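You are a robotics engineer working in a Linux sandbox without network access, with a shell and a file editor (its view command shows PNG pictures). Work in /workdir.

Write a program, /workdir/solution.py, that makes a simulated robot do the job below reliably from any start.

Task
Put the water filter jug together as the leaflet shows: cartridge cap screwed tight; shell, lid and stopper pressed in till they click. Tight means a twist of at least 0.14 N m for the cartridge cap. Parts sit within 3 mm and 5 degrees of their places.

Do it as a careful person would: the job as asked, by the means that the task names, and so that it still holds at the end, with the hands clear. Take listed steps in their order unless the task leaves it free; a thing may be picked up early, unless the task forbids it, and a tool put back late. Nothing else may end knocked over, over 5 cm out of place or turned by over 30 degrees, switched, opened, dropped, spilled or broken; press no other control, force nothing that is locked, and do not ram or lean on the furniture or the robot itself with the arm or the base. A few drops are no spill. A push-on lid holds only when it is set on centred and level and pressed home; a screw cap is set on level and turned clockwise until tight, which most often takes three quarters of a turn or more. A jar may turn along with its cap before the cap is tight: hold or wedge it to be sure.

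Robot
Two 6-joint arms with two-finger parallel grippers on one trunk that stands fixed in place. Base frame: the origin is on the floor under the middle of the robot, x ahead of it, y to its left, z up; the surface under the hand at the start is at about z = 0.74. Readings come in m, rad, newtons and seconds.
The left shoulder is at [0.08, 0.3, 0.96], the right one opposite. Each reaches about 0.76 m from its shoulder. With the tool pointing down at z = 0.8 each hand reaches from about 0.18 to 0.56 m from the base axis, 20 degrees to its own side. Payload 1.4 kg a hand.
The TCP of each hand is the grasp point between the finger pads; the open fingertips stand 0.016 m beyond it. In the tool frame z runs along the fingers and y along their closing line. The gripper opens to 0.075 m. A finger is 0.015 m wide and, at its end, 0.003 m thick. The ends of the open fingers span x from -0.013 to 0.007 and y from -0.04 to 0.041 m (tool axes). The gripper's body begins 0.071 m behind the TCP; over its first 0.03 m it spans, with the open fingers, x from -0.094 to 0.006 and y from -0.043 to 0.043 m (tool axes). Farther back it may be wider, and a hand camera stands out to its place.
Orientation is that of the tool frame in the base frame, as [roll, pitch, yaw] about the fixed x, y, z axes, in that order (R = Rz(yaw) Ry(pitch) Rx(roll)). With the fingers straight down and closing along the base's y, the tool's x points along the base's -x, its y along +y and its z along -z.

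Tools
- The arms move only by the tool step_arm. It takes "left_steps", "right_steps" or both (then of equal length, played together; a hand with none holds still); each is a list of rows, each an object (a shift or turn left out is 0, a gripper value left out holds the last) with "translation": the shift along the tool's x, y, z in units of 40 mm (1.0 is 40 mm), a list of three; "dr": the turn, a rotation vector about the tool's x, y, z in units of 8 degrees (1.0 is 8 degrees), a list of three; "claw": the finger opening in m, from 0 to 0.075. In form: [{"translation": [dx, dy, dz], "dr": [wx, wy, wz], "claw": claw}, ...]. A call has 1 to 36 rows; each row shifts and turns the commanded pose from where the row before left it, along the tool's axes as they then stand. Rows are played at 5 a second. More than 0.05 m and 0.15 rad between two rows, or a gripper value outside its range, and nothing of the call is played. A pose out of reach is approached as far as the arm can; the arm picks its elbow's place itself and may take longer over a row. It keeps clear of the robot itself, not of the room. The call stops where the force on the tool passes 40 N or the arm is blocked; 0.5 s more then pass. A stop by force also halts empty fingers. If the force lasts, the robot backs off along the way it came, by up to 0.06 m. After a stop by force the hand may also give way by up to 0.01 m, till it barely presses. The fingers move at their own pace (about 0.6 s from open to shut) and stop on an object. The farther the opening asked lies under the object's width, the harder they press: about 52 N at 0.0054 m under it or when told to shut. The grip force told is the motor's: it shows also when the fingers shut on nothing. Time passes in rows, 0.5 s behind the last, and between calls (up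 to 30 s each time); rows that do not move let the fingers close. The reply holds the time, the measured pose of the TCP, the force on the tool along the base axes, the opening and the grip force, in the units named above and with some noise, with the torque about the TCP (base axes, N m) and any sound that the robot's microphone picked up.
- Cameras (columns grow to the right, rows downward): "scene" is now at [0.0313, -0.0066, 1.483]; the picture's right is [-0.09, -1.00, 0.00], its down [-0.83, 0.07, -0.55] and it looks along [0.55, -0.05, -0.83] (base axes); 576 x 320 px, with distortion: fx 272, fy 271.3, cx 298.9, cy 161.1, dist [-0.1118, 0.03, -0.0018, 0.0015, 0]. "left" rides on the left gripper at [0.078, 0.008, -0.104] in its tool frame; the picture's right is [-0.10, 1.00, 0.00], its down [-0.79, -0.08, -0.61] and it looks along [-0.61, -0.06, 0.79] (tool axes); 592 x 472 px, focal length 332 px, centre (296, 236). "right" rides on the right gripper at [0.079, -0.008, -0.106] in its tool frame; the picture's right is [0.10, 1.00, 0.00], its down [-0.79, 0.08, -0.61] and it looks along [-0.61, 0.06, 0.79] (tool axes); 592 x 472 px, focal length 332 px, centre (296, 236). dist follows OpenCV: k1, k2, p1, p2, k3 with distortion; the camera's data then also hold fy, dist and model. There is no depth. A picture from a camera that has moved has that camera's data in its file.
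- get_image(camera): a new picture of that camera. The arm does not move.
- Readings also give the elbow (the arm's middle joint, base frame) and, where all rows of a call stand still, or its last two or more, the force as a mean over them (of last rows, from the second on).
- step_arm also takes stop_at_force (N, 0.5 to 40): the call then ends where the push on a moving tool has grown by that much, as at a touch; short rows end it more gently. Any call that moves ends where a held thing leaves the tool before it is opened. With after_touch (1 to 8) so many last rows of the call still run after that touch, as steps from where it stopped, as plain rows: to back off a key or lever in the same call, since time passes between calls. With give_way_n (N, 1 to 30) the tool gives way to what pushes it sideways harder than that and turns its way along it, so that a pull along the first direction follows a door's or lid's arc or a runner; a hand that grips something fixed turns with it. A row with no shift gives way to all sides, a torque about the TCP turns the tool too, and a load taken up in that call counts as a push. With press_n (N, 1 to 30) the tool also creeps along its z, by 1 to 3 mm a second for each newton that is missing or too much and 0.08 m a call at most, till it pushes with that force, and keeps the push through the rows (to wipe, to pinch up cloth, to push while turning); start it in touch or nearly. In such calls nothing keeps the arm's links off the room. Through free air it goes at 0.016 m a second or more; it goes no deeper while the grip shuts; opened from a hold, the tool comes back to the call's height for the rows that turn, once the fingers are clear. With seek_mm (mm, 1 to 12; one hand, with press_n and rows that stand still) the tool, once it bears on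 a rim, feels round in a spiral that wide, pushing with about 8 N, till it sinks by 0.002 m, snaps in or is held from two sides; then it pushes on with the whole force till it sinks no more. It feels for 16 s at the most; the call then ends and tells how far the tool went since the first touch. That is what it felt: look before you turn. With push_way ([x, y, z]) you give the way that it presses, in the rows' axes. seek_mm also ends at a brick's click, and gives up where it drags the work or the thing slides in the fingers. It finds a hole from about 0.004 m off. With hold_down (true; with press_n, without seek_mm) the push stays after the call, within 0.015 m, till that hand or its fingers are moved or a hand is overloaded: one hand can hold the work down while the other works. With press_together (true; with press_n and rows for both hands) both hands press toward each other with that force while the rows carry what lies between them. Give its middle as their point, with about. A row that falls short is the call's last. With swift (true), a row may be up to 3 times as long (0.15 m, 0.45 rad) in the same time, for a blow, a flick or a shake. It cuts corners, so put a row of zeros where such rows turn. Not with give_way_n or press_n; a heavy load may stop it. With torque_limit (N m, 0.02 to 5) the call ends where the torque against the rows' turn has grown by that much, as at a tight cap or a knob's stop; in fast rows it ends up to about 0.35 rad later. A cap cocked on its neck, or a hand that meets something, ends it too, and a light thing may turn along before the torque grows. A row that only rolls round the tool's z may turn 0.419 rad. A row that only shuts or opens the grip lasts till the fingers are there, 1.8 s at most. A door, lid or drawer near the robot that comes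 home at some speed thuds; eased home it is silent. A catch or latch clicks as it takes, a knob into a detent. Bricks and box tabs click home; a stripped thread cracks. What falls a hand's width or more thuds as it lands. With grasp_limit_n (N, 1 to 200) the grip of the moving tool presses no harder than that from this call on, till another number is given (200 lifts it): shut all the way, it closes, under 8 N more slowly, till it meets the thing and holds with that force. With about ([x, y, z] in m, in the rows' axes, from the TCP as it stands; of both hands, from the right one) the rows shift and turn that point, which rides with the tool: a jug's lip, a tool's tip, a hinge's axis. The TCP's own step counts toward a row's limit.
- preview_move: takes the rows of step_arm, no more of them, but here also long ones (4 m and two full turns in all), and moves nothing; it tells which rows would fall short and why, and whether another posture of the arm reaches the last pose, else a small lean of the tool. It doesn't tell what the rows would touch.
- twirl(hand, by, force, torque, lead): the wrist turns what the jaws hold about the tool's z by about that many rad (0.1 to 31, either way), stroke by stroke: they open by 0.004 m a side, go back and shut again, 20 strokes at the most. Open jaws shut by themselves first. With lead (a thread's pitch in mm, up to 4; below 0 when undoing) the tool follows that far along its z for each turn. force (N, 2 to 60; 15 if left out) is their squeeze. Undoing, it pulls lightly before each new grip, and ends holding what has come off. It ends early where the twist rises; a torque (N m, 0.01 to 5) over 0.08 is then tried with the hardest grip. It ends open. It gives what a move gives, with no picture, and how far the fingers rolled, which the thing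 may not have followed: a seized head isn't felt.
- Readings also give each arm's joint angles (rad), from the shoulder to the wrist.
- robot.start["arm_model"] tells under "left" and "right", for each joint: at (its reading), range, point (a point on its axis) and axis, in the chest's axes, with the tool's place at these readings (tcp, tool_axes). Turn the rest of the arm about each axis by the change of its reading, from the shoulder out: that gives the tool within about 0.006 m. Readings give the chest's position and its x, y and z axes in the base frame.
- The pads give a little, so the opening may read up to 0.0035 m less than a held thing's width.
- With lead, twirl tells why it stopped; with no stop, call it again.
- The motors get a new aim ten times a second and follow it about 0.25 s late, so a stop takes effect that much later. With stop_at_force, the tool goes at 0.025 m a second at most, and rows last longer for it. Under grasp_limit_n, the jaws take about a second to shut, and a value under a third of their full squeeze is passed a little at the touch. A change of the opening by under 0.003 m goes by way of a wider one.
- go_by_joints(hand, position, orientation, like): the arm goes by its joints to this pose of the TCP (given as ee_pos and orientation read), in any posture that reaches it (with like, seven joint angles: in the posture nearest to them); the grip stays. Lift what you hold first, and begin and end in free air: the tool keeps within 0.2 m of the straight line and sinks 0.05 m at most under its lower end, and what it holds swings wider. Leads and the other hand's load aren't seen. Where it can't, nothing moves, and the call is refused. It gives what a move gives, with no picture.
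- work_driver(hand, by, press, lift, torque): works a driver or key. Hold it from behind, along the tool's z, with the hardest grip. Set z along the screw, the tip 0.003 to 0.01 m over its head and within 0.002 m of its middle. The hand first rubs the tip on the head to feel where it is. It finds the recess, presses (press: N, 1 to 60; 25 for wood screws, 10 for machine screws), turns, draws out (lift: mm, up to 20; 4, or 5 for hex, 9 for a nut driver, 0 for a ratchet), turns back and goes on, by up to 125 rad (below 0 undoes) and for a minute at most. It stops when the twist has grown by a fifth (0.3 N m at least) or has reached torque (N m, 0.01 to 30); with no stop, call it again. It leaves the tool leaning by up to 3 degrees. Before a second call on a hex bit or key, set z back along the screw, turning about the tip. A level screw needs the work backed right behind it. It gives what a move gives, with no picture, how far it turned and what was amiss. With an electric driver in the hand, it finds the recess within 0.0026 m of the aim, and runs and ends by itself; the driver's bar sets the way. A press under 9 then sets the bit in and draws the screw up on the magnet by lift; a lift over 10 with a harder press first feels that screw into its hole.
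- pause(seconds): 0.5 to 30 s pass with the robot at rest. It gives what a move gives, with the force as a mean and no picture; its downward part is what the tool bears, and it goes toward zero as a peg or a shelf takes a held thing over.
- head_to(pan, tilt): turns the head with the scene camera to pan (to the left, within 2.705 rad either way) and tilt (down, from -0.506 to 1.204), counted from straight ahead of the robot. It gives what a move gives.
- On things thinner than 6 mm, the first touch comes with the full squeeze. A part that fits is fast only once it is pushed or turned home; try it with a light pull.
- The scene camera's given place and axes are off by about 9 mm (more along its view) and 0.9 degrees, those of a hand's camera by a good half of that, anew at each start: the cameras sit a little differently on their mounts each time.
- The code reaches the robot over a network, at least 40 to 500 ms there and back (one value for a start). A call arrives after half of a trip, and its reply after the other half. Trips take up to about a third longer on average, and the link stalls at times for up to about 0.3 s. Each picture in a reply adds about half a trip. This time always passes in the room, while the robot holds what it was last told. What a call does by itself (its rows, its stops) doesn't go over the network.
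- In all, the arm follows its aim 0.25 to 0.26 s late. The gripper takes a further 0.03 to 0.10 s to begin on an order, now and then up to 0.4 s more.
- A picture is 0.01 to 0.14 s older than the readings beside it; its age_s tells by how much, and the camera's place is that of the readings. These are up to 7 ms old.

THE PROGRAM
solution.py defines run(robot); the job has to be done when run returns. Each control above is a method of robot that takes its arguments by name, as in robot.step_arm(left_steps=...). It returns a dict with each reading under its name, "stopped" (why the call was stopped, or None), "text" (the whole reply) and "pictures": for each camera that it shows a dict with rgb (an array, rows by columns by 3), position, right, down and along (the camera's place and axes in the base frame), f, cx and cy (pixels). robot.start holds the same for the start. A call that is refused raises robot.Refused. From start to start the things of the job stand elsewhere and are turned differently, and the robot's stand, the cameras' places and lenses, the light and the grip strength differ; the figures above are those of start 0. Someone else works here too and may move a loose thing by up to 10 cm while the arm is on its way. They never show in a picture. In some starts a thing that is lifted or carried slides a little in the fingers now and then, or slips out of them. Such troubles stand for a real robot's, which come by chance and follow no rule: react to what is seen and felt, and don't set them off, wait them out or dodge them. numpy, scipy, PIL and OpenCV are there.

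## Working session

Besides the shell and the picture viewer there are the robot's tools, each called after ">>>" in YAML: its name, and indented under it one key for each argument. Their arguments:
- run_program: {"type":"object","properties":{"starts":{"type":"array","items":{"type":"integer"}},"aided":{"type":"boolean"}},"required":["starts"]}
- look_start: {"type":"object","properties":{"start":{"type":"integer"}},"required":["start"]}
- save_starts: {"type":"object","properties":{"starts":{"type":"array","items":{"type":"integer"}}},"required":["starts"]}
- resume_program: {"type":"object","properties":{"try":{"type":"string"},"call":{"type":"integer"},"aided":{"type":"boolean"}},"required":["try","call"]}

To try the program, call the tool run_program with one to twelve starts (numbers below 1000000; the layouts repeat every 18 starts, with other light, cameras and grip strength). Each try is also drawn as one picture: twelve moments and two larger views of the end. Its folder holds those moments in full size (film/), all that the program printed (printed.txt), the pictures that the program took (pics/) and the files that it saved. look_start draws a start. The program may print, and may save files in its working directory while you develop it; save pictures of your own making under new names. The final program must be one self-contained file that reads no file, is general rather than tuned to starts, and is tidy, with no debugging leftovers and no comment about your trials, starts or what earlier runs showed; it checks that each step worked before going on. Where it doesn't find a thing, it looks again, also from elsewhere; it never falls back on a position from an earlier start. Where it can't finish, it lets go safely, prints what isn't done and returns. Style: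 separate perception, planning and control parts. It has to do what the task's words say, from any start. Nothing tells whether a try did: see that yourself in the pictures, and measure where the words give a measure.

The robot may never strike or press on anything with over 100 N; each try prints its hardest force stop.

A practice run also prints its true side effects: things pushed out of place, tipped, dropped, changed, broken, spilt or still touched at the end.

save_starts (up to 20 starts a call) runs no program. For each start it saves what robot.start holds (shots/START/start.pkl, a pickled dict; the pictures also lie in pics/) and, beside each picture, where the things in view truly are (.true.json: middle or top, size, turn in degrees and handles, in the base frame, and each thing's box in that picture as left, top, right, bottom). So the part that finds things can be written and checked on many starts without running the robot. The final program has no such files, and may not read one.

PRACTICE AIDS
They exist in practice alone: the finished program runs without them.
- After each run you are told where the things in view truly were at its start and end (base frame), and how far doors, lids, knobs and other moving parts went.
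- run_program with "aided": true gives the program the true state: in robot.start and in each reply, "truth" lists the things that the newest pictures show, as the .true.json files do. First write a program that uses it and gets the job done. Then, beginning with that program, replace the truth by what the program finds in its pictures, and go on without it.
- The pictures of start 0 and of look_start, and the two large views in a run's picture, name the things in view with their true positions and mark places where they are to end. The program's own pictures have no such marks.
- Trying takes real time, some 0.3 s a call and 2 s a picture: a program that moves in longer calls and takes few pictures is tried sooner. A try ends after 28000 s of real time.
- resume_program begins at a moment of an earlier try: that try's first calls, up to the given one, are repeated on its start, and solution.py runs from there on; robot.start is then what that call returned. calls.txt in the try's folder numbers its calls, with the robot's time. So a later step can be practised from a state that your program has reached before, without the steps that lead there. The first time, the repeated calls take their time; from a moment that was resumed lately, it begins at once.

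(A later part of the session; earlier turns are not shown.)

```bash
cd /workdir; md5sum solution.py; wc solution.py; ls runs | tail -14; for n in 200 201 202 203 204 205 206 207 208 209 210 211; do echo "== $n"; ls runs/034_start$n | tr '\n' ' '; echo; cat runs/034_start$n/printed.txt | head; wc -l runs/034_start$n/calls.txt; tail -1 runs/034_start$n/calls.txt | cut -c1-200; done
```

```text
49d42ae87002a8c0e1c379970ecdf2e0  solution.py
  2194  13386 110230 solution.py
033_start158
033_start174
034_start200
034_start201
034_start202
034_start203
034_start204
034_start205
034_start206
034_start207
034_start208
034_start209
034_start210
034_start211
== 200
calls.txt film film.png pics printed.txt solution.py 
598 runs/034_start200/calls.txt
598 973.6 s step_arm
== 201
calls.txt film film.png pics printed.txt solution.py 
579 runs/034_start201/calls.txt
579 933.1 s step_arm
== 202
calls.txt film film.png pics printed.txt solution.py 
580 runs/034_start202/calls.txt
580 1068.1 s step_arm
== 203
calls.txt film film.png pics printed.txt solution.py 
624 runs/034_start203/calls.txt
624 1086.5 s step_arm
== 204
calls.txt film film.png pics printed.txt solution.py 
790 runs/034_start204/calls.txt
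790 1397.4 s step_arm
== 205
calls.txt film film.png pics printed.txt solution.py 
681 runs/034_start205/calls.txt
681 1162.6 s step_arm
== 206
calls.txt film film.png pics printed.txt solution.py 
695 runs/034_start206/calls.txt
695 1045.4 s step_arm
== 207
calls.txt film film.png pics printed.txt solution.py 
702 runs/034_start207/calls.txt
702 1151.1 s step_arm
== 208
calls.txt film film.png pics printed.txt solution.py 
555 runs/034_start208/calls.txt
555 792.9 s step_arm
== 209
calls.txt film film.png pics printed.txt solution.py 
586 runs/034_start209/calls.txt
586 907.4 s step_arm
== 210
calls.txt film film.png pics printed.txt solution.py 
614 runs/034_start210/calls.txt
614 1032.6 s step_arm
== 211
calls.txt film film.png pics printed.txt solution.py 
584 runs/034_start211/calls.txt
584 839.1 s step_arm
```

View /workdir/runs/034_start204/film.png

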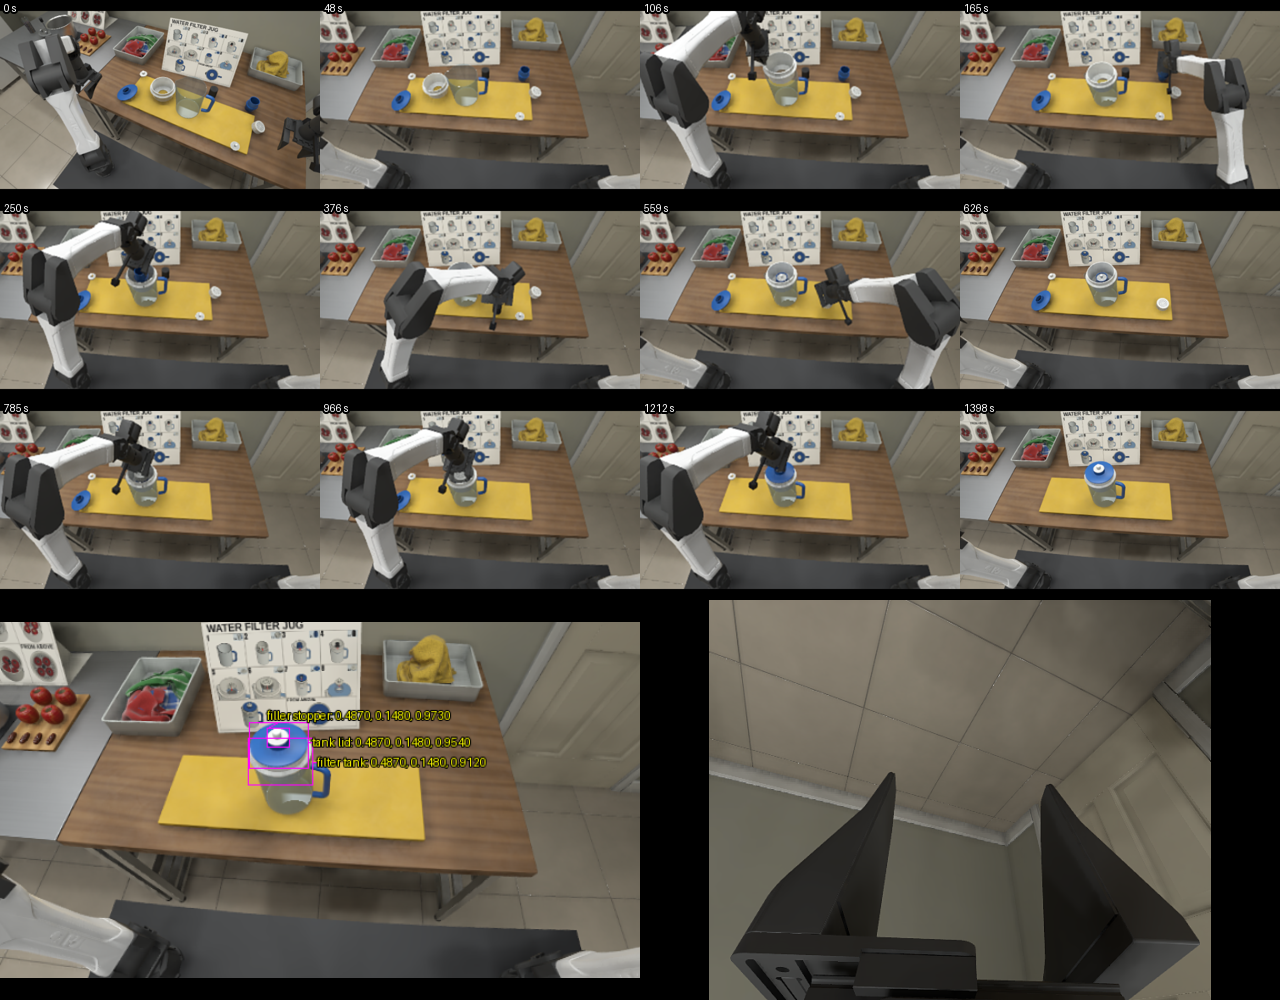

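```bash
cd /workdir; ls runs/034_start204/film; ls runs/034_start204/pics | wc -l; ls runs/034_start204/pics | head -20; head -40 runs/034_start204/calls.txt; python -c "
from PIL import Image
import glob
for f in sorted(glob.glob('runs/034_start204/film/*.png'))+['runs/034_start204/film.png']: print(f, Image.open(f).size)"
```

```text
00_0s.png
01_48s.png
02_106s.png
03_165s.png
04_250s.png
05_376s.png
06_559s.png
07_626s.png
08_785s.png
09_966s.png
10_1212s.png
11_1398s.png
244
000_left.json
000_left.png
000_right.json
000_right.png
000_scene.json
000_scene.png
002_left.json
002_left.png
004_left.json
004_left.png
008_right.json
008_right.png
010_right.json
010_right.png
014_scene.json
014_scene.png
016_scene.json
016_scene.png
019_left.json
019_left.png
1 1.3 s step_arm
2 1.7 s get_image
3 3.4 s step_arm
4 3.8 s get_image
5 7.6 s step_arm
6 9.1 s step_arm
7 9.5 s get_image
8 11.2 s step_arm
9 11.6 s get_image
10 16.0 s step_arm
11 17.6 s head_to
12 18.0 s get_image
13 19.7 s head_to
14 20.0 s get_image
15 25.9 s step_arm
16 26.2 s get_image
17 33.0 s step_arm
18 39.0 s step_arm
19 39.4 s get_image
20 47.7 s step_arm
21 49.1 s head_to
22 49.5 s get_image
23 54.6 s step_arm
24 55.0 s get_image
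25 59.5 s step_arm
26 59.9 s get_image
27 62.1 s step_arm
28 63.4 s step_arm
29 63.8 s get_image
30 65.9 s step_arm
31 67.2 s step_arm
32 68.7 s step_arm
33 70.0 s step_arm
34 72.1 s step_arm
35 72.5 s get_image
36 79.9 s step_arm
37 80.3 s get_image
38 83.8 s step_arm
39 84.2 s get_image
40 88.4 s step_arm
runs/034_start204/film/00_0s.png (640, 400)
runs/034_start204/film/01_48s.png (640, 400)
runs/034_start204/film/02_106s.png (640, 400)
runs/034_start204/film/03_165s.png (640, 400)
runs/034_start204/film/04_250s.png (640, 400)
runs/034_start204/film/05_376s.png (640, 400)
runs/034_start204/film/06_559s.png (640, 400)
runs/034_start204/film/07_626s.png (640, 400)
runs/034_start204/film/08_785s.png (640, 400)
runs/034_start204/film/09_966s.png (640, 400)
runs/034_start204/film/10_1212s.png (640, 400)
runs/034_start204/film/11_1398s.png (640, 400)
runs/034_start204/film.png (1280, 1000)
```

```bash
cd /workdir; cat build.py; ls src; cat src/*truthscene* 2>/dev/null | head -80; sed -n 1,120p rep.py
```

```text
"""build.py [dev files...]: concatenates src/*.py and the given dev hooks into solution.py"""
import glob,sys
src=''.join(open(f).read() for f in sorted(glob.glob('/workdir/src/*.py'))).rstrip()+'\n'
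open('/workdir/tmp/sol.py','w').write(src)
if sys.argv[1:]!=['-']:
    open('/workdir/solution.py','w').write(src+''.join('\n\n'+open(f'/workdir/dev/{n}.py').read() for n in sys.argv[1:]))
00_geometry.py
10_parts.py
20_vision.py
30_scene.py
35_survey.py
40_kinematics.py
50_planning.py
60_control.py
70_job.py
"""rep.py RUN: one report per start from the dev log"""
import sys,re,glob
for d in sorted(glob.glob(f'/workdir/runs/{sys.argv[1]}*')):
    ev=[];first=last=None;d0=d1=None;j0=None;tank=[]
    for l in open(d+'/log.txt'):
        n=l[1:].split()[0] if l[0]=='[' else ''
        if 'TROUBLE' in l: ev.append(f"{n}:{l.split('TROUBLE in ')[1].strip()[:70]}")
        elif 'TEXT' in l: ev.append(l.split('TEXT ')[1].replace('heard: ','').strip()[:30])
        elif 'Error' in l: ev.append(l.strip()[:100])
        elif '] clasp' in l and ' lid ' in l: ev.append(f'centre{tank}')
        elif 'TRUTH' in l:
            j=re.search(r'jug \[(.*?)\] (\S+)',l);j=[float(x) for x in j.group(1).split()+[j.group(2)]];j0=j0 or j
            y={k:int(v) for k,v in re.findall(r'(\w+) \[[^]]*\] y(-?\d+)',l)};p={k:[float(x) for x in v.split()] for k,v in re.findall(r'(\w+) \[([^]]*)\] y',l)}
            if 'tank' in p: tank=p['tank'][:2]
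            if 'cap' in y and 'shell' in y and p['cap'][2]<38:
                d1=(y['cap']-y['shell'])%360;d0=d1 if d0 is None else d0
    print(d.split('start')[1],'jug',[round(a-b) for a,b in zip(j,j0)] if j0 else '','tank',tank,'cap',None if d0 is None else (d0-d1)%360+360,'|','; '.join(ev))
```

```bash
cd /workdir; python - <<'E'
from PIL import Image, ImageDraw
W,H=640,360
sheet=Image.new('RGB',(W*3,H*4))
for i,n in enumerate(range(200,212)):
    im=Image.open(f'runs/034_start{n}/film.png').convert('RGB').crop((0,620,640,980))
    ImageDraw.Draw(im).text((5,5),str(n),fill=(255,0,0))
    sheet.paste(im,((i%3)*W,(i//3)*H))
sheet.save('tmp/end034.png')
E
for n in 200 201 202 203 204 205 206 207 208 209 210 211; do echo -n "$n: "; awk '{print $4}' runs/034_start$n/calls.txt | sort | uniq -c | tr '\n' ' '; echo; done
```

```text
200:     104 get_image      11 head_to     483 step_arm 
201:      93 get_image       9 head_to     477 step_arm 
202:     102 get_image      14 head_to     464 step_arm 
203:     106 get_image      17 head_to     501 step_arm 
204:     119 get_image      15 head_to     656 step_arm 
205:     113 get_image      13 head_to     555 step_arm 
206:     114 get_image      12 head_to     569 step_arm 
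207:     110 get_image      13 head_to     579 step_arm 
208:      90 get_image       9 head_to     456 step_arm 
209:     104 get_image      13 head_to     469 step_arm 
210:     103 get_image      13 head_to     498 step_arm 
211:      98 get_image      11 head_to     475 step_arm 
```

View /workdir/tmp/end034.png

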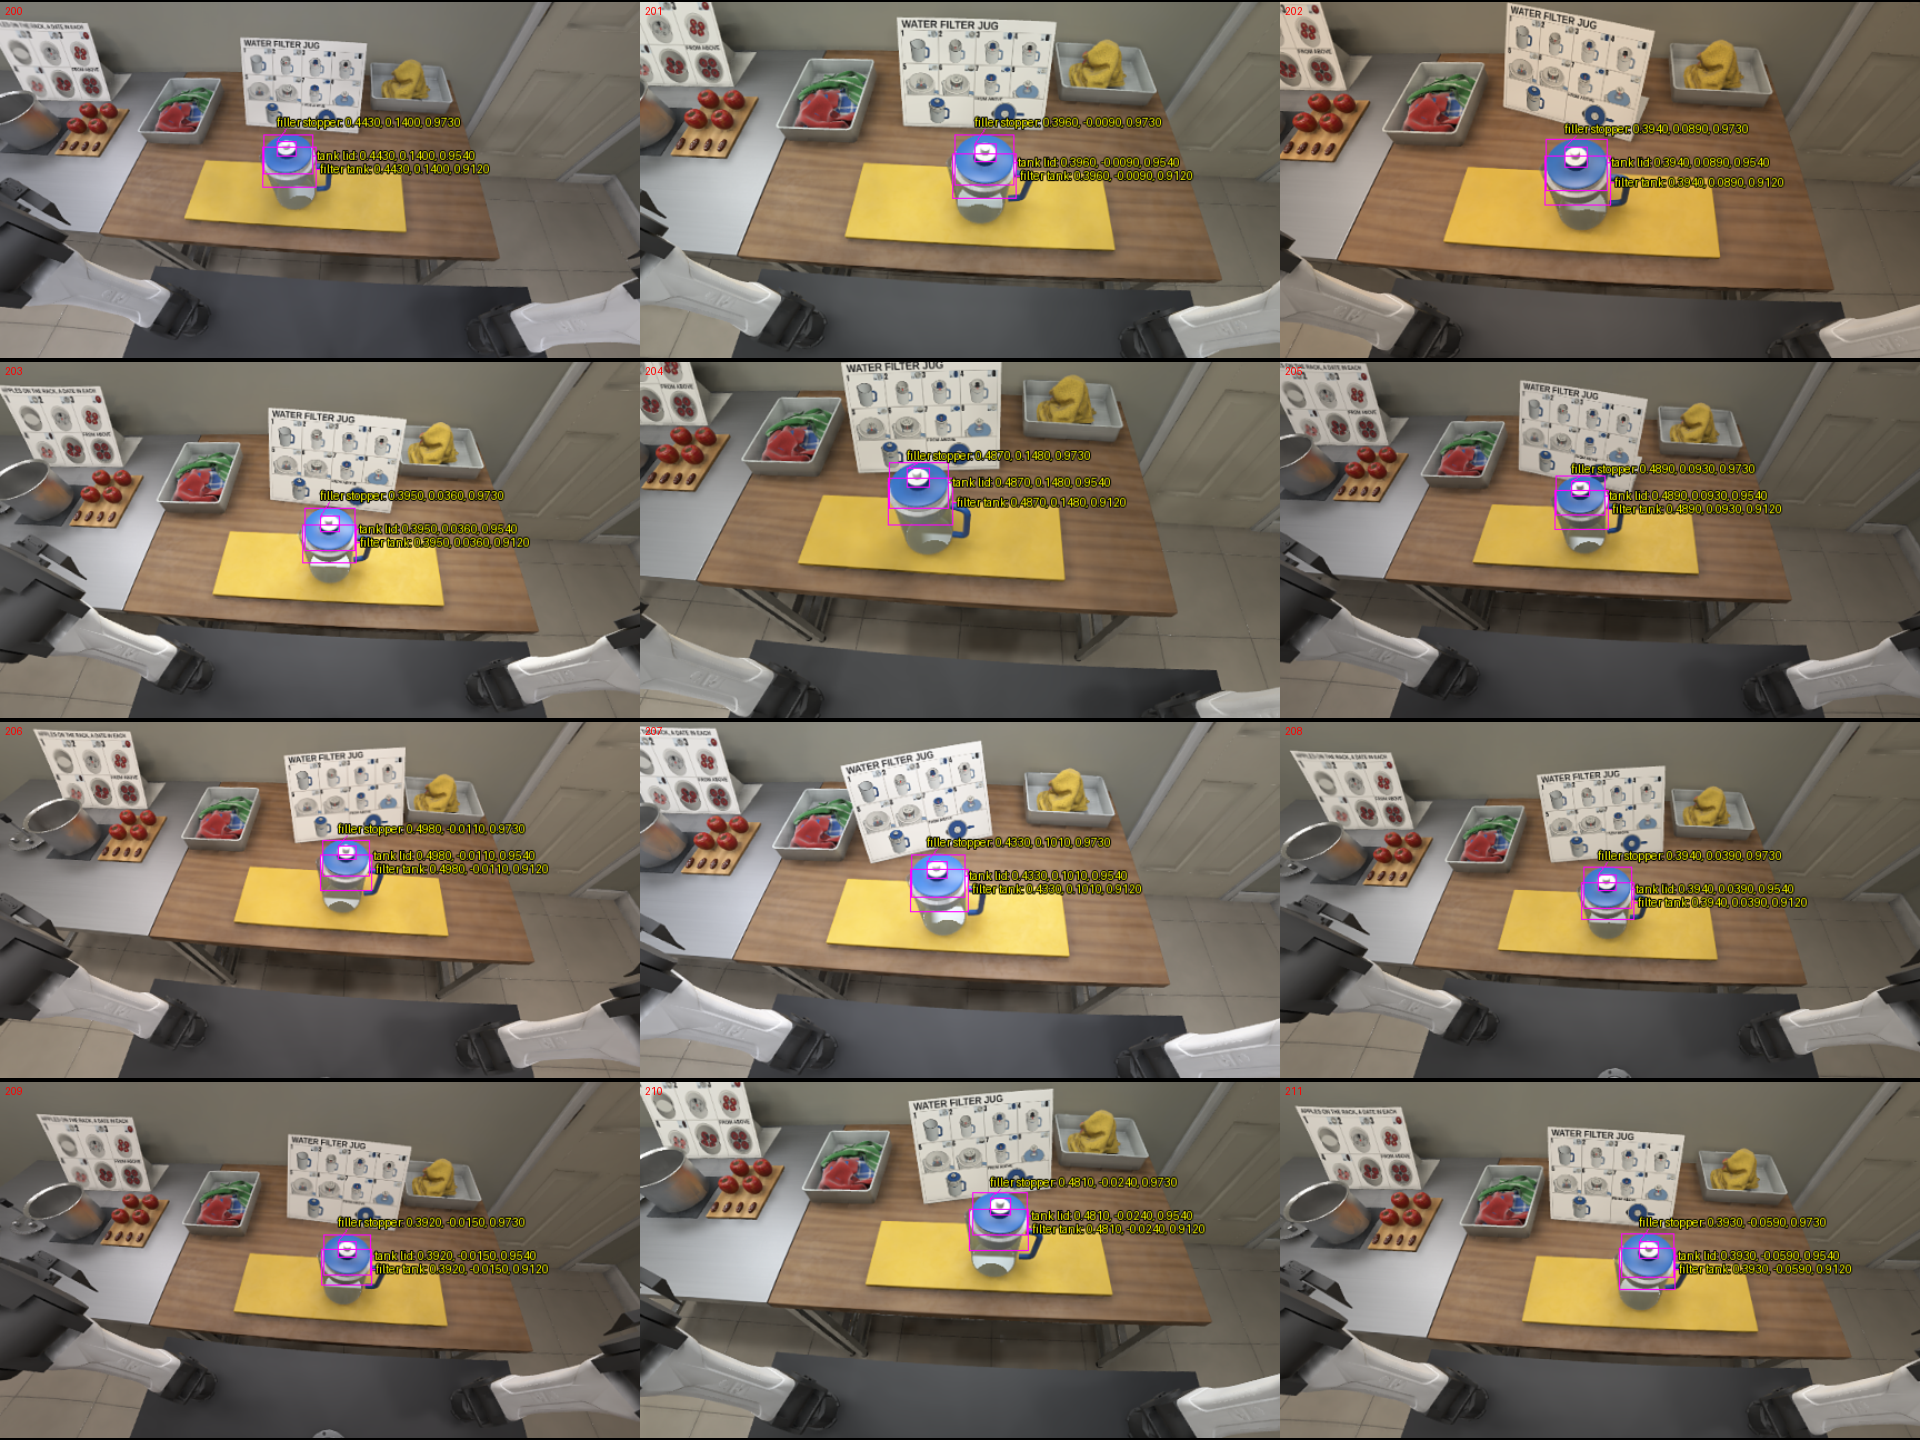

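```bash
cd /workdir; cp solution.py tmp/final_solution.py; ls dev; cat dev/truthscene.py; cat dev/log.py
```

```text
aided.py
base0.py
exp1.py
exp2.py
exp3.py
exp_clear.py
log.py
shapes0.py
state.py
truthscene.py
vis0.py
NAMES={TANK:'filter tank',SHELL:'cartridge shell',BLOCK:'carbon block',SCREEN:'filter screen',CAP:'cartridge cap',LID:'tank lid',STOPPER:'filler stopper',JUG:'filter jug'}
def truth_body(scene,part,t):
    c=np.array(t['centre']);tilt=t['tilt']*DEG
    if tilt>60*DEG: d=heading(t['yaw']*DEG+np.pi/2)
    else: d=unit([scene.beside_board(c+e)-scene.beside_board(c-e) for e in 1e-4*np.eye(3)])
    ax=np.sin(tilt)*d+np.cos(tilt)*UP
    return Body(part,c-ax*part.height/2,ax)
def truth_scene(T):
    j=T['filter jug']['centre']
    scene=Scene(Pose(p=(j[0],j[1]+.025,BOARD_Z)),np.array([.03,0,1.48]))
    for part in PARTS: scene.loose[part]=truth_body(scene,part,T[NAMES[part]])
    return scene
# ---- development logging (not part of the final program)
import time, pickle, traceback, functools, os
np.set_printoptions(precision=1,suppress=True,linewidth=200)
cv2.setNumThreads(1)
LOG=open('log.txt','w');CALLS=open('moves.txt','w');D={'n':0,'t':0,'tiles':[],'depth':0,'fits':[],'job':None,'pic':0,'truth':{}}
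def log(*a):
    print(f"[{D['n']} t{D['t']:.0f}]",*a,file=LOG,flush=True)
def mm(v): return np.round(np.asarray(v)*1000,1)
def show(b): return f"{b.shape.name} c{mm(b.centre)} ax{np.round(b.axis[:2]/DEG,1)} tilt{b.tilt/DEG:.1f}"
_call=Link.call
def call(self,tool,**kw):
    r=_call(self,tool,**kw);D['n']+=1;D['t']=r.get('time',D['t'])
    if tool=='get_image':
        D['pic']=D['n']
        for t in r.get('truth',[]): D['truth'][t['name']]=t
    hand=next((h for h in SIDES if h+'_steps' in kw),None)
    if hand and D['job']:
        a=D['job'].arms[hand];D.setdefault('tz',[]).append(int(round(a.torque[2]*100)))
        print(D['n'],f"t{D['t']:.1f}",hand[0],len(kw[hand+'_steps']),'p',mm(a.pose.p),'lag',mm(a.aim.p-a.pose.p),np.round(rotvec(a.aim.R@a.pose.R.T)/DEG,1),'F',np.array(r[hand+'_ft_force']),'T',np.round(a.torque*100).astype(int),f'w{a.opening*1000:.1f}','q',np.round(joints_at(hand,a.pose)/DEG,1),'dq',np.round((joints_at(hand,a.aim)-joints_at(hand,a.pose))*1000).astype(int),file=CALLS,flush=True)
    if r.get('stopped'): log('STOPPED',r['stopped'])
    for line in r['text'].split('\n'):
        if any(w in line.lower() for w in ('click','thud','crack','sound','heard','short')): log('TEXT',line[:300])
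    return r
Link.call=call
def tile(view,bodies,others,label,size=300):
    pts,tan,con=outline(view,bodies,others)
    if len(pts)<3: pts=np.array([bodies[0].foot,bodies[0].top]);tan=np.ones((2,3));con=0*tan
    uv=view.project(pts);off,cl=view.edges(uv,view.normals(pts,tan),con,1.0)
    c=(uv.min(0)+uv.max(0))/2;z=size/((uv.max(0)-uv.min(0)).max()*1.15+30)
    M=np.array([[-z,0,size/2+z*c[0]],[0,-z,size/2+z*c[1]]])
    im=cv2.warpAffine((255*(view.rgb[:,:,::-1]/255)**.8).astype(np.uint8),M,(size,size),flags=cv2.INTER_CUBIC)
    for p,o,k in zip(uv@M[:,:2].T+M[:,2],off,cl):
        cv2.circle(im,tuple(np.rint(p*16).astype(int)),12,(0,200,0) if k>.4 and abs(o)<1 else (0,0,255),-1,cv2.LINE_AA,4)
    cv2.putText(im,label,(2,14),0,.45,(0,0,0),3);cv2.putText(im,label,(2,14),0,.45,(0,255,255),1)
    return im
def keep(view,start,found,others,match,label):
    D['tiles'].append(tile(view,found,others,f"{D['pic']} {label} {match:.2f}"))
    pack=lambda bs:[(b.shape.name,b.foot,b.axis,getattr(b,'handle',None)) for b in bs if b.shape.name!='handle']
    D['fits'].append(dict(pic=D['pic'],label=label,match=match,camera=(view.camera.R,view.camera.p),free=np.packbits(view.free),start=pack(start),found=pack(found),others=pack(others)))
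    log('   ',label,f'{match:.2f}',show(found[0]),'moved',mm(found[0].centre-start[0].centre))
def caller():
    import sys
    return sys._getframe(2).f_code.co_name
_locate,_recognise=locate,recognise
def locate(view,bodies,others=(),*a,**k):
    m,f=_locate(view,bodies,others,*a,**k)
    if not D['depth']: keep(view,bodies,f,others,m,caller())
    return m,f
def recognise(view,scene,guess,*a,**k):
    D['depth']+=1
    try: m,b=_recognise(view,scene,guess,*a,**k)
    finally: D['depth']-=1
    if not D['depth'] and b: keep(view,[guess],[b],scene.bodies([guess.shape]),m,caller())
    return m,b
_lj=locate_jug
def locate_jug(view,jug,others,*a,**k):
    D['depth']+=1
    try: m,t=_lj(view,jug,others,*a,**k)
    finally: D['depth']-=1
    keep(view,jug.pieces(),Jug(t.at(-TANK_OVER_JUG),t.axis,jug.handle).pieces(),others,m,caller());return m,t
_roj=recognise_on_jug
def recognise_on_jug(view,scene,part):
    D['depth']+=1
    try: m,b=_roj(view,scene,part)
    finally: D['depth']-=1
    keep(view,[scene.seated(part)],[b or scene.seated(part)],scene.bodies([part]),m,'on_jug');truth_line();return m,b
def truth_line():
    T=D['truth']
    if 'filter jug' not in T or not D['job'].scene: return
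    j=T['filter jug'];o=np.array(j['centre'])-.0245*heading(j['yaw']*DEG);o[2]=.876
    log('  TRUTH jug',mm(o[:2]),j['yaw'],'|',' | '.join(f"{p.name} {mm(np.array(t['centre'])-o-p.height/2*UP)} y{t['yaw']:.0f} t{t['tilt']}" for p in PARTS for t in [T.get(NAMES[p])] if t and norm(flat(np.array(t['centre'])-o))<.06))
def snapshot(job):
    B=lambda b:b and (b.shape.name,b.foot.tolist(),b.axis.tolist(),b.shape.grips.index(b.grip) if b.grip else 0)
    Q=lambda p:(p.R.tolist(),p.p.tolist());S=job.scene
    if not S: return
    D.setdefault('states',{})[D['n']]=dict(arms={h:(Q(a.aim),B(a.held),Q(a.stated_mount),Q(a.mount)) for h,a in job.arms.items()},board=Q(S.board),eye=S.eye.tolist(),head=job.head_error.tolist(),done=[p.name for p in job.done],heard=job.link.clicks_due,jug=(S.jug.foot.tolist(),S.jug.axis.tolist(),S.jug.handle.tolist()),loose=[B(b) for b in S.loose.values()],inserted=[p.name for p in S.inserted],readings={k:np.asarray(v).tolist() for k,v in job.link.readings.items() if k.startswith(('left_','right_'))},n=D['n'])
def restore(job,st):
    SH={s.name:s for s in (JUG,*PARTS)};B=lambda b:b and Body(SH[b[0]],b[1],b[2],SH[b[0]].grips[b[3] if len(b)>3 else 0])
    for h,(aim,held,sm,m) in st['arms'].items():
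        a=job.arms[h];a.aim,a.held,a.stated_mount,a.mount=Pose(*aim),B(held),Pose(*sm),Pose(*m)
    S=job.scene=Scene(Pose(*st['board']),np.array(st['eye']));job.head_error=np.array(st['head']);job.done=[SH[n] for n in st['done']];job.link.clicks_due=st['heard'] if isinstance(st['heard'],int) else 0;S.jug=Jug(*st['jug']);S.loose={SH[b[0]]:B(b) for b in st['loose']};S.inserted=[SH[n] for n in st['inserted']]
    job.planner=Planner(S);D['n']=st['n']
def traced(cls,name):
    f=getattr(cls,name)
    @functools.wraps(f)
    def g(self,*a,**k):
        log(name,*[x.name if isinstance(x,Shape) else x.hand if isinstance(x,Arm) else show(x) if isinstance(x,Body) else f'{x:.4f}' if isinstance(x,float) else str(x) if isinstance(x,Exception) else '' for x in a])
        if name in ('fetch','insert','press','screw','centre_tank','fit','recover'): snapshot(self)
        try: return f(self,*a,**k)
        except Trouble as e:
            if not hasattr(e,'seen'): e.seen=1;log('TROUBLE in',name,':',e)
            raise
    setattr(cls,name,g)
for n,f in list(vars(Job).items()):
    if callable(f) and not isinstance(f,staticmethod) and n not in ('__init__','other','park','take_fix','check_held','run','overview','glance','travel','let_go','hover','search','stroke','latch','persevere','withdraw'): traced(Job,n)
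_lower=Arm.lower
def lower(self,goal,point,*a,**k):
    m0=self.miss(goal,point);r=_lower(self,goal,point,*a,**k);log('  lower',r,'miss',mm(m0),'->',mm(self.miss(goal,point)));return r
Arm.lower=lower
_wr=Arm.wriggle
def wriggle(self,*a,**k):
    p0=self.pose.p;_wr(self,*a,**k);log('  wriggle',mm(self.pose.p-p0))
Arm.wriggle=wriggle
_twist=Arm.twist
def twist(self,*a,**k):
    p0=self.pose;r=_twist(self,*a,**k);D.setdefault('bits',[]).append(f"{p0.gap(self.pose)[1]/DEG:.0f}:{'STOP' if r else int(round(self.torque[2]*100))}");return r
Arm.twist=twist
_stroke=Job.stroke
def stroke(self,*a,**k):
    D['bits']=[];r=_stroke(self,*a,**k);log('  twist',*D['bits']);return r
Job.stroke=stroke
_bear=Arm.bear_down
def bear_down(self,*a,**k):
    n0=D['n'];_bear(self,*a,**k);log('  bear_down steps',D['n']-n0-1,'due',self.link.clicks_due)
Arm.bear_down=bear_down
_seat,_toff=seat_of,tank_offset
def seat_of(view,tank,part,others):
    m,h,t=_seat(view,tank,part,others);b=Body(part,tank.at(h),tank.axis);keep(view,[b],[b],others,m,'seat');log(f'  SEAT {part.name} {m:.2f} h {h*1000:.1f} tilt {t/DEG:.1f}');return m,h,t
def tank_offset(view,stack,handle):
    D['depth']+=1;m,o=_toff(view,stack,handle);D['depth']-=1;j=Jug(stack[0].at(-TANK_OVER_JUG)-o,stack[0].axis,handle);keep(view,[j],[j],stack,m,'offset');log(f'  OFFSET {m:.2f}',mm(o),'sight',np.round(unit(stack[0].foot-view.camera.p),1));truth_line();return m,o
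_upd,_sj=Survey.update,Survey.jug
def update(self,scene,parts):
    _upd(self,scene,parts);log('  SURVEY',*[f"{p.name.split()[-1]} {mm(scene.loose[p].centre[:2]).astype(int)}" if p in scene.loose else p.name+' --' for p in parts])
def sjug(self,scene):
    m,j=_sj(self,scene);log(f'  JUG {m:.2f}',mm(j.foot[:2]),f'{bearing(j.handle)/DEG:.0f}');return m,j
Survey.update,Survey.jug=update,sjug
_tor=Survey.tank_on_rim
def tor(self,scene):
    m,o=_tor(self,scene);log(f'  ONRIM {m:.2f}',mm(o));truth_line();return m,o
Survey.tank_on_rim=tor
_fix=Job.take_fix
def take_fix(self,arm,*a,**k):
    fix=_fix(self,arm,*a,**k)
    txt=''
    if arm.held:
        p=fix.place_of(arm.pose,arm.held);txt=f'held foot {mm(p.foot)} tilt {p.tilt/DEG:.1f} | in hand {mm(arm.held.foot)} lean {lean_of(arm.held)/DEG:.1f} side {arm.held.axis[1]/DEG:.1f}'
    log('  FIX',mm(fix.origin),np.round(rotvec(fix.skew.R)[:2]/DEG,1),txt);truth_line()
    return fix
Job.take_fix=take_fix
def run(robot):
    t0,c0=time.time(),time.process_time()
    if 'STATE' in globals(): robot.start={**STATE['readings'],**robot.start}
    job=D['job']=Job(robot)
    try:
        if 'STATE' in globals(): restore(job,STATE);resumed(job)
        else: job.run()
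    except Exception as e:
        log(traceback.format_exc());print('EXC',repr(e)[:200])
    T=D['tiles']
    for i in range(0,len(T),30):
        ims=T[i:i+30];ims=ims+[ims[0]*0]*(-len(ims)%6)
        cv2.imwrite(f'fits{i//30}.jpg',np.vstack([np.hstack(ims[j:j+6]) for j in range(0,len(ims),6)]))
    pickle.dump(D.get('states'),open('states.pkl','wb'))
    pickle.dump(D['fits'],open('fits.pkl','wb'))
    print(f"calls {D['n']} sim {D['t']:.0f} wall {time.time()-t0:.0f} cpu {time.process_time()-c0:.0f}")
```

```bash
cd /workdir; sed -n 1,420p src/70_job.py
```

```text
# ======================================================================================
# Control: the job
# ======================================================================================

PANS = (0.05, 0.45, -0.35)  # rad: the ways in which the head is turned to search the table
FIRM_PUSH = 26  # N
TIGHT = 0.14  # N m
TURN_BIT = 20 * DEG
CENTRED = {LID: 1.2 * MM, STOPPER: 1.9 * MM}  # how near the jug's axis the tank is to be seen once these are on
# Steps forward and sideways at which a part that bears on a rim is tried again.
FEELING_ROUND = ((0, 0), (0.5, 0), (0.4, 0.9), (0.4, -0.9), (1.2, 0), (-0.8, 0), (2, 0), (0.6, 0), (-1.8, 0), (3, 0))
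ATTEMPTS = 6


def parking(hand):
    yaw = 70 * DEG * SIDES[hand]
    return Pose(tool_axes(yaw, 10 * DEG), arm_base(hand) + 0.3 * heading(yaw) + 0.05 * UP)


class Job:
    def __init__(self, robot):
        self.link = Link(robot)
        self.arms = {hand: Arm(self.link, hand) for hand in SIDES}
        self.scene = self.planner = None
        self.head_error = np.zeros(3)  # from where the head's camera is said to be to where it is
        self.viewpoints = {part: [] for part in PARTS}  # from where each part has been looked for
        self.done = []

    # ---------------------------------------------------------------- getting about

    def travel(self, arm, goal, opening=None):
        other = next(other for other in self.arms.values() if other is not arm)
        if goal.gap(parking(arm.hand))[0] > 0.01:
            self.park(other)
        centres, sizes, _ = self.planner.arm_balls(other.hand, joints_at(other.hand, other.pose)[None], other.opening)
        widest = max(arm.opening, opening or 0)
        route = self.planner.path(arm.hand, arm.aim, goal, widest, arm.held, (centres[0], sizes))
        if route is None:
            raise Trouble("there is no clear way for the arm")
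        arm.follow(route, opening)

    def park(self, arm):
        if arm.pose.gap(parking(arm.hand))[0] > 0.03:
            self.travel(arm, parking(arm.hand))

    def withdraw(self, arm):
        """Takes the strain off an arm, lets go of what it should not lift, and raises it."""
        if arm.held and not arm.has(arm.held.grip):
            lost = arm.held.moved(arm.pose)
            if norm(flat(lost.centre - self.scene.jug.foot)) > TANK.radius + lost.shape.radius / 2:
                self.scene.loose[lost.shape] = self.scene.lying(lost.shape, lost.centre, UP)
            self.let_go(arm)
        if arm.pose.gap(parking(arm.hand))[0] < 0.03:
            return
        arm.play([arm.pose])
        if not arm.held or arm.held.shape in self.scene.inserted:
            self.let_go(arm)
        arm.back_off(0.09 * UP)

    # ---------------------------------------------------------------- looking

    def unfold(self):
        """Finds how the cameras sit on the hands, and swings the arms out of the head's view."""
        for arm in self.arms.values():
            match = arm.calibrate()
            start, end = joints_at(arm.hand, arm.aim), joints_at(arm.hand, parking(arm.hand))
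            arm.follow([start, np.r_[start[0], end[1:]], end])
            if match < 0.7:
                arm.calibrate()

    def get_bearings(self):
        self.head_error = np.zeros(3)
        self.scene = self.find_board()
        self.planner = Planner(self.scene)
        self.survey()
        self.register()

    def overview(self, pan):
        for arm in self.arms.values():
            self.park(arm)
        self.link.call("head_to", pan=pan, tilt=1.02)
        return self.glance()

    def glance(self):
        picture = self.link.picture("scene")
        return Survey(View(picture, camera_of(picture).shifted(self.head_error), zoom=2))

    def find_board(self):
        for pan in PANS:
            survey = self.overview(pan)
            found, camera = survey.board(), survey.view.camera
            if found and abs(found[1] / BOARD_SIZE[1] - 1) < 0.08:
                self.head_error = (camera.p[2] - BOARD_Z) * (BOARD_SIZE[1] / found[1] - 1) * UP
                survey.view.camera = camera.shifted(self.head_error)
                return Scene(survey.board()[0], survey.view.camera.p)
        raise Trouble("the board is not to be seen")

    def survey(self, wanted=None):
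        """Sees from the head where the jug and the loose parts are by now.
        Turns the head if the jug or a wanted part is missing."""
        taken = self.scene.inserted + [arm.held.shape for arm in self.arms.values() if arm.held]
        taken += [part for part, body in self.scene.loose.items() if on_jug(body)]
        for pan in PANS:
            survey = self.overview(pan)
            match, jug = survey.jug(self.scene)
            if match > 0.3:
                self.scene.jug = jug
            survey.update(self.scene, [part for part in PARTS if part not in taken])
            if match > 0.3 and wanted in (None, *self.scene.loose):
                return

    def look_at(self, body, avoid, **wishes):
        hand, pose = self.planner.viewpoint(body, avoid=avoid[-3:], **wishes)
        avoid.append(pose)
        self.travel(self.arms[hand], pose, MAX_OPENING)
        return self.arms[hand].look()

    def register(self):
        """Shifts what the head has seen to where the hands find the jug."""
        tried, shifts = [], []
        for hand in 2 * list(SIDES):
            view, tool = self.look_at(self.scene.jug, tried, hands=[hand], distance=0.22)
            match, tank = locate_jug(view, self.scene.jug, self.scene.bodies([JUG]), 0.045)
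            if match > 0.35:
                shifts.append(flat(Fix(tool, tank).origin - self.scene.jug.foot))
            if len(shifts) == 2:
                break
        if not shifts:
            raise Trouble("the jug is not to be seen")
        self.scene.shift(np.mean(shifts, axis=0))
        self.head_error += np.mean(shifts, axis=0)

    def search(self, part):
        """Finds a patch that may be the part: from the head, or else with the hands all over the table."""
        self.survey(part)
        for x, y in ((0.13, 0), (0.13, 0.3), (0.13, -0.3), (-0.1, -0.3), (-0.12, 0), (-0.1, 0.3)):
            if part not in self.scene.loose:
                spot = self.scene.lying(part, self.scene.board.apply([x, y, 0]), UP)
                Survey(self.look_at(spot, [], distance=0.3)[0]).update(self.scene, [part])
        if part not in self.scene.loose:
            raise Trouble(f"the {part.name} is not to be seen")
        return self.scene.loose[part]

    def examine(self, part):
        """Finds a part, and makes sure with a close look what it is and how it lies."""
        if part in self.scene.loose and on_jug(self.scene.loose[part]):
            return
        self.scene.ruled_out.clear()
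        for _ in range(5):
            guess = self.search(part)
            for _ in range(2):
                match, body = recognise(self.look_at(guess, self.viewpoints[part])[0], self.scene, guess)
                if match > SEEN:
                    break
            del self.scene.loose[part]
            if match > SEEN:
                self.scene.loose[body.shape] = self.scene.settled(body, guess)
            if part in self.scene.loose:
                return
            self.scene.ruled_out.append((part, guess.centre))
        raise Trouble(f"the {part.name} is not to be found")

    def examine_jug(self, part):
        """Finds out whether a part is in its place, or lies astray on the jug."""
        was_in, tried = part in self.scene.inserted, []
        if was_in:
            self.scene.inserted.remove(part)
        self.scene.loose[part] = self.scene.seated(part, part.mouth)
        for _ in range(2 + was_in):
            view, _ = self.look_at(self.scene.loose[part], tried, lean=15 * DEG)
            match, body = recognise_on_jug(view, self.scene, part)
            if match > SEEN:
                break
        del self.scene.loose[part]
        if match > SEEN and self.scene.in_place(body):
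            self.scene.inserted.append(part)
        elif match > SEEN:
            self.scene.loose[part] = body

    def check_held(self, arm, view, tool, others=()):
        """Sees how the part lies in the fingers by now."""
        part, expected = arm.held.shape, [arm.held.moved(tool)]
        if not arm.has(arm.held.grip):
            raise Trouble(f"the {part.name} is not in the hand")
        if len(outline(view, expected, others)[0]) > 0.5 * len(outline(view, expected)[0]):
            match, (body,) = locate(view, expected, others, 0.008)
            if match > 0.3:
                arm.held = body.moved(tool.inverse())

    def take_fix(self, arm, fix=None, sight=None):
        """Looks at the jug and what is in it, and at the part in the hand."""
        view, tool = sight or arm.look()
        guess = fix or Fix(tool, self.scene.seated(TANK))
        bodies = [guess.expected(tool, Body(part, part.seat * UP)) for part in self.scene.inserted]
        hosts = [body for body in bodies if body.shape in (TANK, LID)]
        others = [body for body in bodies if body not in hosts]
        if arm.held:
            self.check_held(arm, view, tool, bodies)
            others.append(arm.held.moved(tool))
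        if hosts:
            radius = 0.006 if fix else 0.025
            match, (tank, *_) = locate(view, hosts, others, radius, 2.5 * radius)
            if match < 0.5:
                match, (tank, *_) = locate_thoroughly(view, hosts, others, 0.025)
        else:
            jug = guess.expected(tool, Jug(-TANK_OVER_JUG * UP, UP, self.scene.jug.handle))
            match, tank = locate_jug(view, jug, others, 0.012 if fix else 0.025)
            if fix and (match < 0.5 or norm(Fix(tool, tank).origin - fix.origin) > 0.015):
                return fix  # the tank in the hand hides the jug
        if match < 0.35:
            raise Trouble("the jug is not where it was")
        return Fix(tool, tank)

    def correct_fix(self, arm, fix):
        """The tank bears on the jug's rim, and hides that from the hand: sees from the head by how much it misses."""
        arm.line(arm.pose)
        match, offset = self.glance().tank_on_rim(self.scene)
        if match > 0.35:
            fix.origin += fix.place_of(arm.pose, arm.held).foot - 0.8 * offset - (TANK.mouth - TANK_BEVEL) * UP

    def check_seat(self, arm, part, leeway, fix=None):
        """Makes sure that a part sits level, and no more than the leeway over its seat."""
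        view, tool = arm.look()
        fix = self.take_fix(arm, fix, (view, tool))
        if part in (TANK, LID, BLOCK):  # the fix has found the first two; the screen's height will tell of the block
            return
        tank, *others = (fix.expected(tool, Body(other, other.seat * UP))
                         for other in self.scene.inserted if other is not part)
        match, height, tilt = seat_of(view, tank, part, [tank, *others])
        if match < 0.3 or abs(height - part.seat) > leeway or tilt > 6 * DEG:
            raise Trouble(f"the {part.name} does not sit in its place")

    # ---------------------------------------------------------------- taking and leaving

    def take(self, arm, held, pose):
        part = held.shape
        body, others = held.moved(pose), self.scene.bodies([part])
        self.travel(arm, pose.shifted(0.045 * backing(pose.R)), opening_at(held, body))
        for standoff, radius in ((0.022, 0.03), (0.0, 0.008)):
            match, (body,) = locate(arm.look()[0], [body], others, radius)
            if match < SEEN_AGAIN:
                raise Trouble(f"the {part.name} is not where it was")
            goal = carrying(pose, held, body)
            arm.reach(goal.shifted(standoff * backing(goal.R)), 1.2 * MM + standoff / 10)
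        arm.grip(0)
        if not arm.has(held.grip):
            raise Trouble(f"the fingers missed the {part.name}")
        arm.held = held
        del self.scene.loose[part]
        arm.back_off(0.04 * UP)
        self.check_held(arm, *arm.look(), others)

    def put_down(self, arm, place):
        (pose,) = least_awkward([self.planner.on_table(arm.hand, arm.held, place)])
        body = as_planned(arm.held).moved(pose)
        self.travel(arm, pose.shifted(0.04 * UP))
        self.check_held(arm, *arm.look())
        pose = carrying(pose, arm.held, body)
        arm.reach(pose.shifted(0.014 * UP), 2 * MM)
        arm.lower(pose.shifted(-0.014 * UP), arm.held.centre)
        self.scene.loose[place.shape] = place
        self.let_go(arm, body.grip.opening)
        arm.back_off(0.045 * backing(pose.R))

    def let_go(self, arm, opening=None):
        arm.held = None
        arm.play([arm.aim.shifted(max(0.0, arm.pose.p[2] - arm.aim.p[2]) * UP)])
        arm.grip(opening or min(MAX_OPENING, arm.opening + 0.011))

    def fetch(self, part):
        """Gets a part into a hand, in a grasp with which it can be fitted. Gives that arm."""
        for _ in range(5):
            self.examine(part)
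            hand, held, pose, stops = self.planner.picking(self.scene.loose[part])
            arm = self.arms[hand]
            self.planner.failed.append((hand, pose))
            self.take(arm, held, pose)
            self.planner.failed.pop()
            stop = self.planner.next_stop(hand, arm.held, stops)
            if stop is None:
                return arm
            self.put_down(arm, stop)
        raise Trouble(f"the {part.name} can't be brought upright")

    # ---------------------------------------------------------------- fitting

    def hover(self, arm, pose):
        """Brings the held part over the jug, looking at each stage of the way."""
        detours = self.planner.coming_in(arm.hand, arm.held, pose)
        self.travel(arm, detours[0] @ pose)
        fix, height = None, arm.held.shape.release + headroom(arm.held.shape)[2]
        for detour in detours:
            fix = self.take_fix(arm, fix)
            arm.line(detour @ fix.pose_for(pose, arm.held, height))
        return fix

    def enter(self, arm, near, fix):
        """Lets the held part down through or over the rim. If it bears on the rim, tries again a little aside."""
        part = arm.held.shape
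        ahead = unit(flat(-near.R[:, 0]))
        for forward, sideways in (-4 if part is TANK else 1.4) * MM * np.array(FEELING_ROUND):
            def goal(height):
                aside = forward * ahead + sideways * np.cross(UP, ahead)
                return fix.pose_for(near, arm.held, height).shifted(aside), arm.held.foot

            arm.reach(goal(part.mouth + 0.009)[0], 1.5 * MM, arm.held.foot, 0.008)
            fix = self.take_fix(arm, fix)
            arm.reach(goal(part.mouth + 0.007)[0], 1.5 * MM, arm.held.foot, 0.008)
            arm.lower(*goal(part.mouth + 0.003))
            arm.steady(*goal(part.mouth + 0.003))
            if not arm.lower(*goal(part.mouth - 0.005)) and part is CAP:
                arm.wriggle(*goal(part.mouth))
            if arm.miss(*goal(part.mouth - 0.003))[2] > 0:
                arm.lower(*goal(part.release - MM), 6 * MM)
            if arm.miss(*goal(min((part.mouth + part.release) / 2, part.release + 0.006)))[2] > 0:
                return
            if part is TANK:
                self.correct_fix(arm, fix)
        raise Trouble(f"the {part.name} does not go in")

    def insert(self, arm):
        part = arm.held.shape
        (near,) = least_awkward([self.planner.at_jug(arm.hand, arm.held)])
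        if part in CLICKING:
            self.link.clicks_due = 1
        self.enter(arm, near, self.hover(arm, near.shifted(headroom(part))))
        self.scene.inserted.append(part)
        if part in (LID, STOPPER):
            arm.bear_down(arm.held.top, FIRM_PUSH)
        self.let_go(arm)
        arm.back_off(headroom(part))
        self.check_seat(arm, part, 7 * MM if part is CAP else 4 * MM)

    def press(self, part, force):
        """Pushes on a part with the fingertips till it clicks."""
        hand, touching, near = self.planner.pressing(part, force)
        arm = self.arms[hand]
        self.travel(arm, near.shifted(0.06 * UP), part.press)
        fix = self.take_fix(arm)
        arm.reach(fix.pose_for(near, touching, part.seat + 0.012), 1.5 * MM, touching.top)
        fix = self.take_fix(arm, fix)
        arm.lower(fix.pose_for(near, touching, part.seat - 0.003), touching.top)
        arm.bear_down(touching.top, force)
        arm.back_off(0.06 * UP)
        self.check_seat(arm, part, 3 * MM)

    def clasp(self, arm, held, near, fix=None):
        """Shuts the fingers on a part that is in the jug."""
        part = held.shape
        if fix is None:
            self.travel(arm, near.shifted(headroom(part)), held.grip.width + 0.012)
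            fix = self.take_fix(arm)
            arm.reach(fix.pose_for(near, held, part.release + part.height - held.grip.height + 0.008), 1.5 * MM)
        arm.reach(fix.pose_for(near, held, (part.seat + part.release) / 2), 2 * MM)
        fix = self.take_fix(arm, fix)
        arm.settle(fix.pose_for(near, held, (part.seat + part.release) / 2))
        arm.grip(0)
        if not arm.has(held.grip):
            raise Trouble(f"the fingers missed the {part.name}")
        return fix

    def take_hold(self, part):
        """Clasps a part in the jug where that is easiest. Gives the arm, the grasp and the fix."""
        hand, held, first, span = self.planner.turning(part)
        arm = self.arms[hand]
        return arm, held, self.clasp(arm, held, first.turned(rot_z(-span / 2), self.scene.jug.foot))

    def reseat(self, part, force):
        arm, held, _ = self.take_hold(part)
        arm.joggle(held.foot)
        arm.bear_down(held.top, force)
        self.let_go(arm)
        arm.back_off(headroom(part))
        self.check_seat(arm, part, 3 * MM)

    def stroke(self, arm, held, span, torques):
        """Turns the clasped cap bit by bit, and notes the torque after each bit. Pushing down keeps the tank and
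        the jug from turning along. Gives the angle at which the cap came to a stop; infinite if it didn't."""
        start = arm.pose
        for _ in range(round(span / TURN_BIT)):
            strained = sum(torque > TIGHT for torque in torques[-3:])
            if strained == 3:
                break
            if arm.twist(held.centre, TURN_BIT, 16 + 5 * strained, 1.8 * TIGHT):
                return start.gap(arm.pose)[1]
            torques.append(arm.torque[2])
        return np.inf

    def screw(self):
        """Turns the cap stroke by stroke till, gripped anew twice, it hardly goes any farther,
        or till the torque stays high while the jug turns along."""
        hand, held, first, span = self.planner.turning(CAP)
        arm, fix, torques, stops = self.arms[hand], None, [0.0], [np.inf]
        for _ in range(6 + int(4 * np.pi / span)):
            fix = self.clasp(arm, held, first, fix)
            if self.link.clicks_due:
                arm.joggle(held.foot)
            stops.append(self.stroke(arm, held, span, torques))
            arm.line(arm.pose, 0.02)
            self.let_go(arm)
            if np.isfinite(stops[-1]):
                arm.aim = arm.pose
            if min(torques[-3:]) > TIGHT or max(stops[-2:]) < 14 * DEG:
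                arm.back_off(headroom(CAP))
                return self.check_seat(arm, CAP, 2 * MM, fix)
        raise Trouble("the cartridge cap does not get tight")

    def measure_tank(self):
        """How far the tank sits off the jug's axis, from two sides. Each look tells that across its sight."""
        stack = [self.scene.seated(part) for part in self.scene.inserted if part in (TANK, *CLICKING)]
        facings, tried, normals, offsets = bearing(self.scene.jug.handle) + Jug.CLEAR_SIGHTS, [], [], []
        for _ in range(5):
            view, _ = self.look_at(self.scene.jug, tried, lean=30 * DEG, distance=0.24, facings=facings)
            match, offset = tank_offset(view, stack, self.scene.jug.handle)
            sight = bearing(stack[0].foot - view.camera.p)
            if match > 0.33:
                normals.append(heading(sight + np.pi / 2))
                offsets.append(offset @ normals[-1])
                facings = facings[np.abs(np.sin(facings - sight)) > 0.8]
            if len(offsets) == 2:
```

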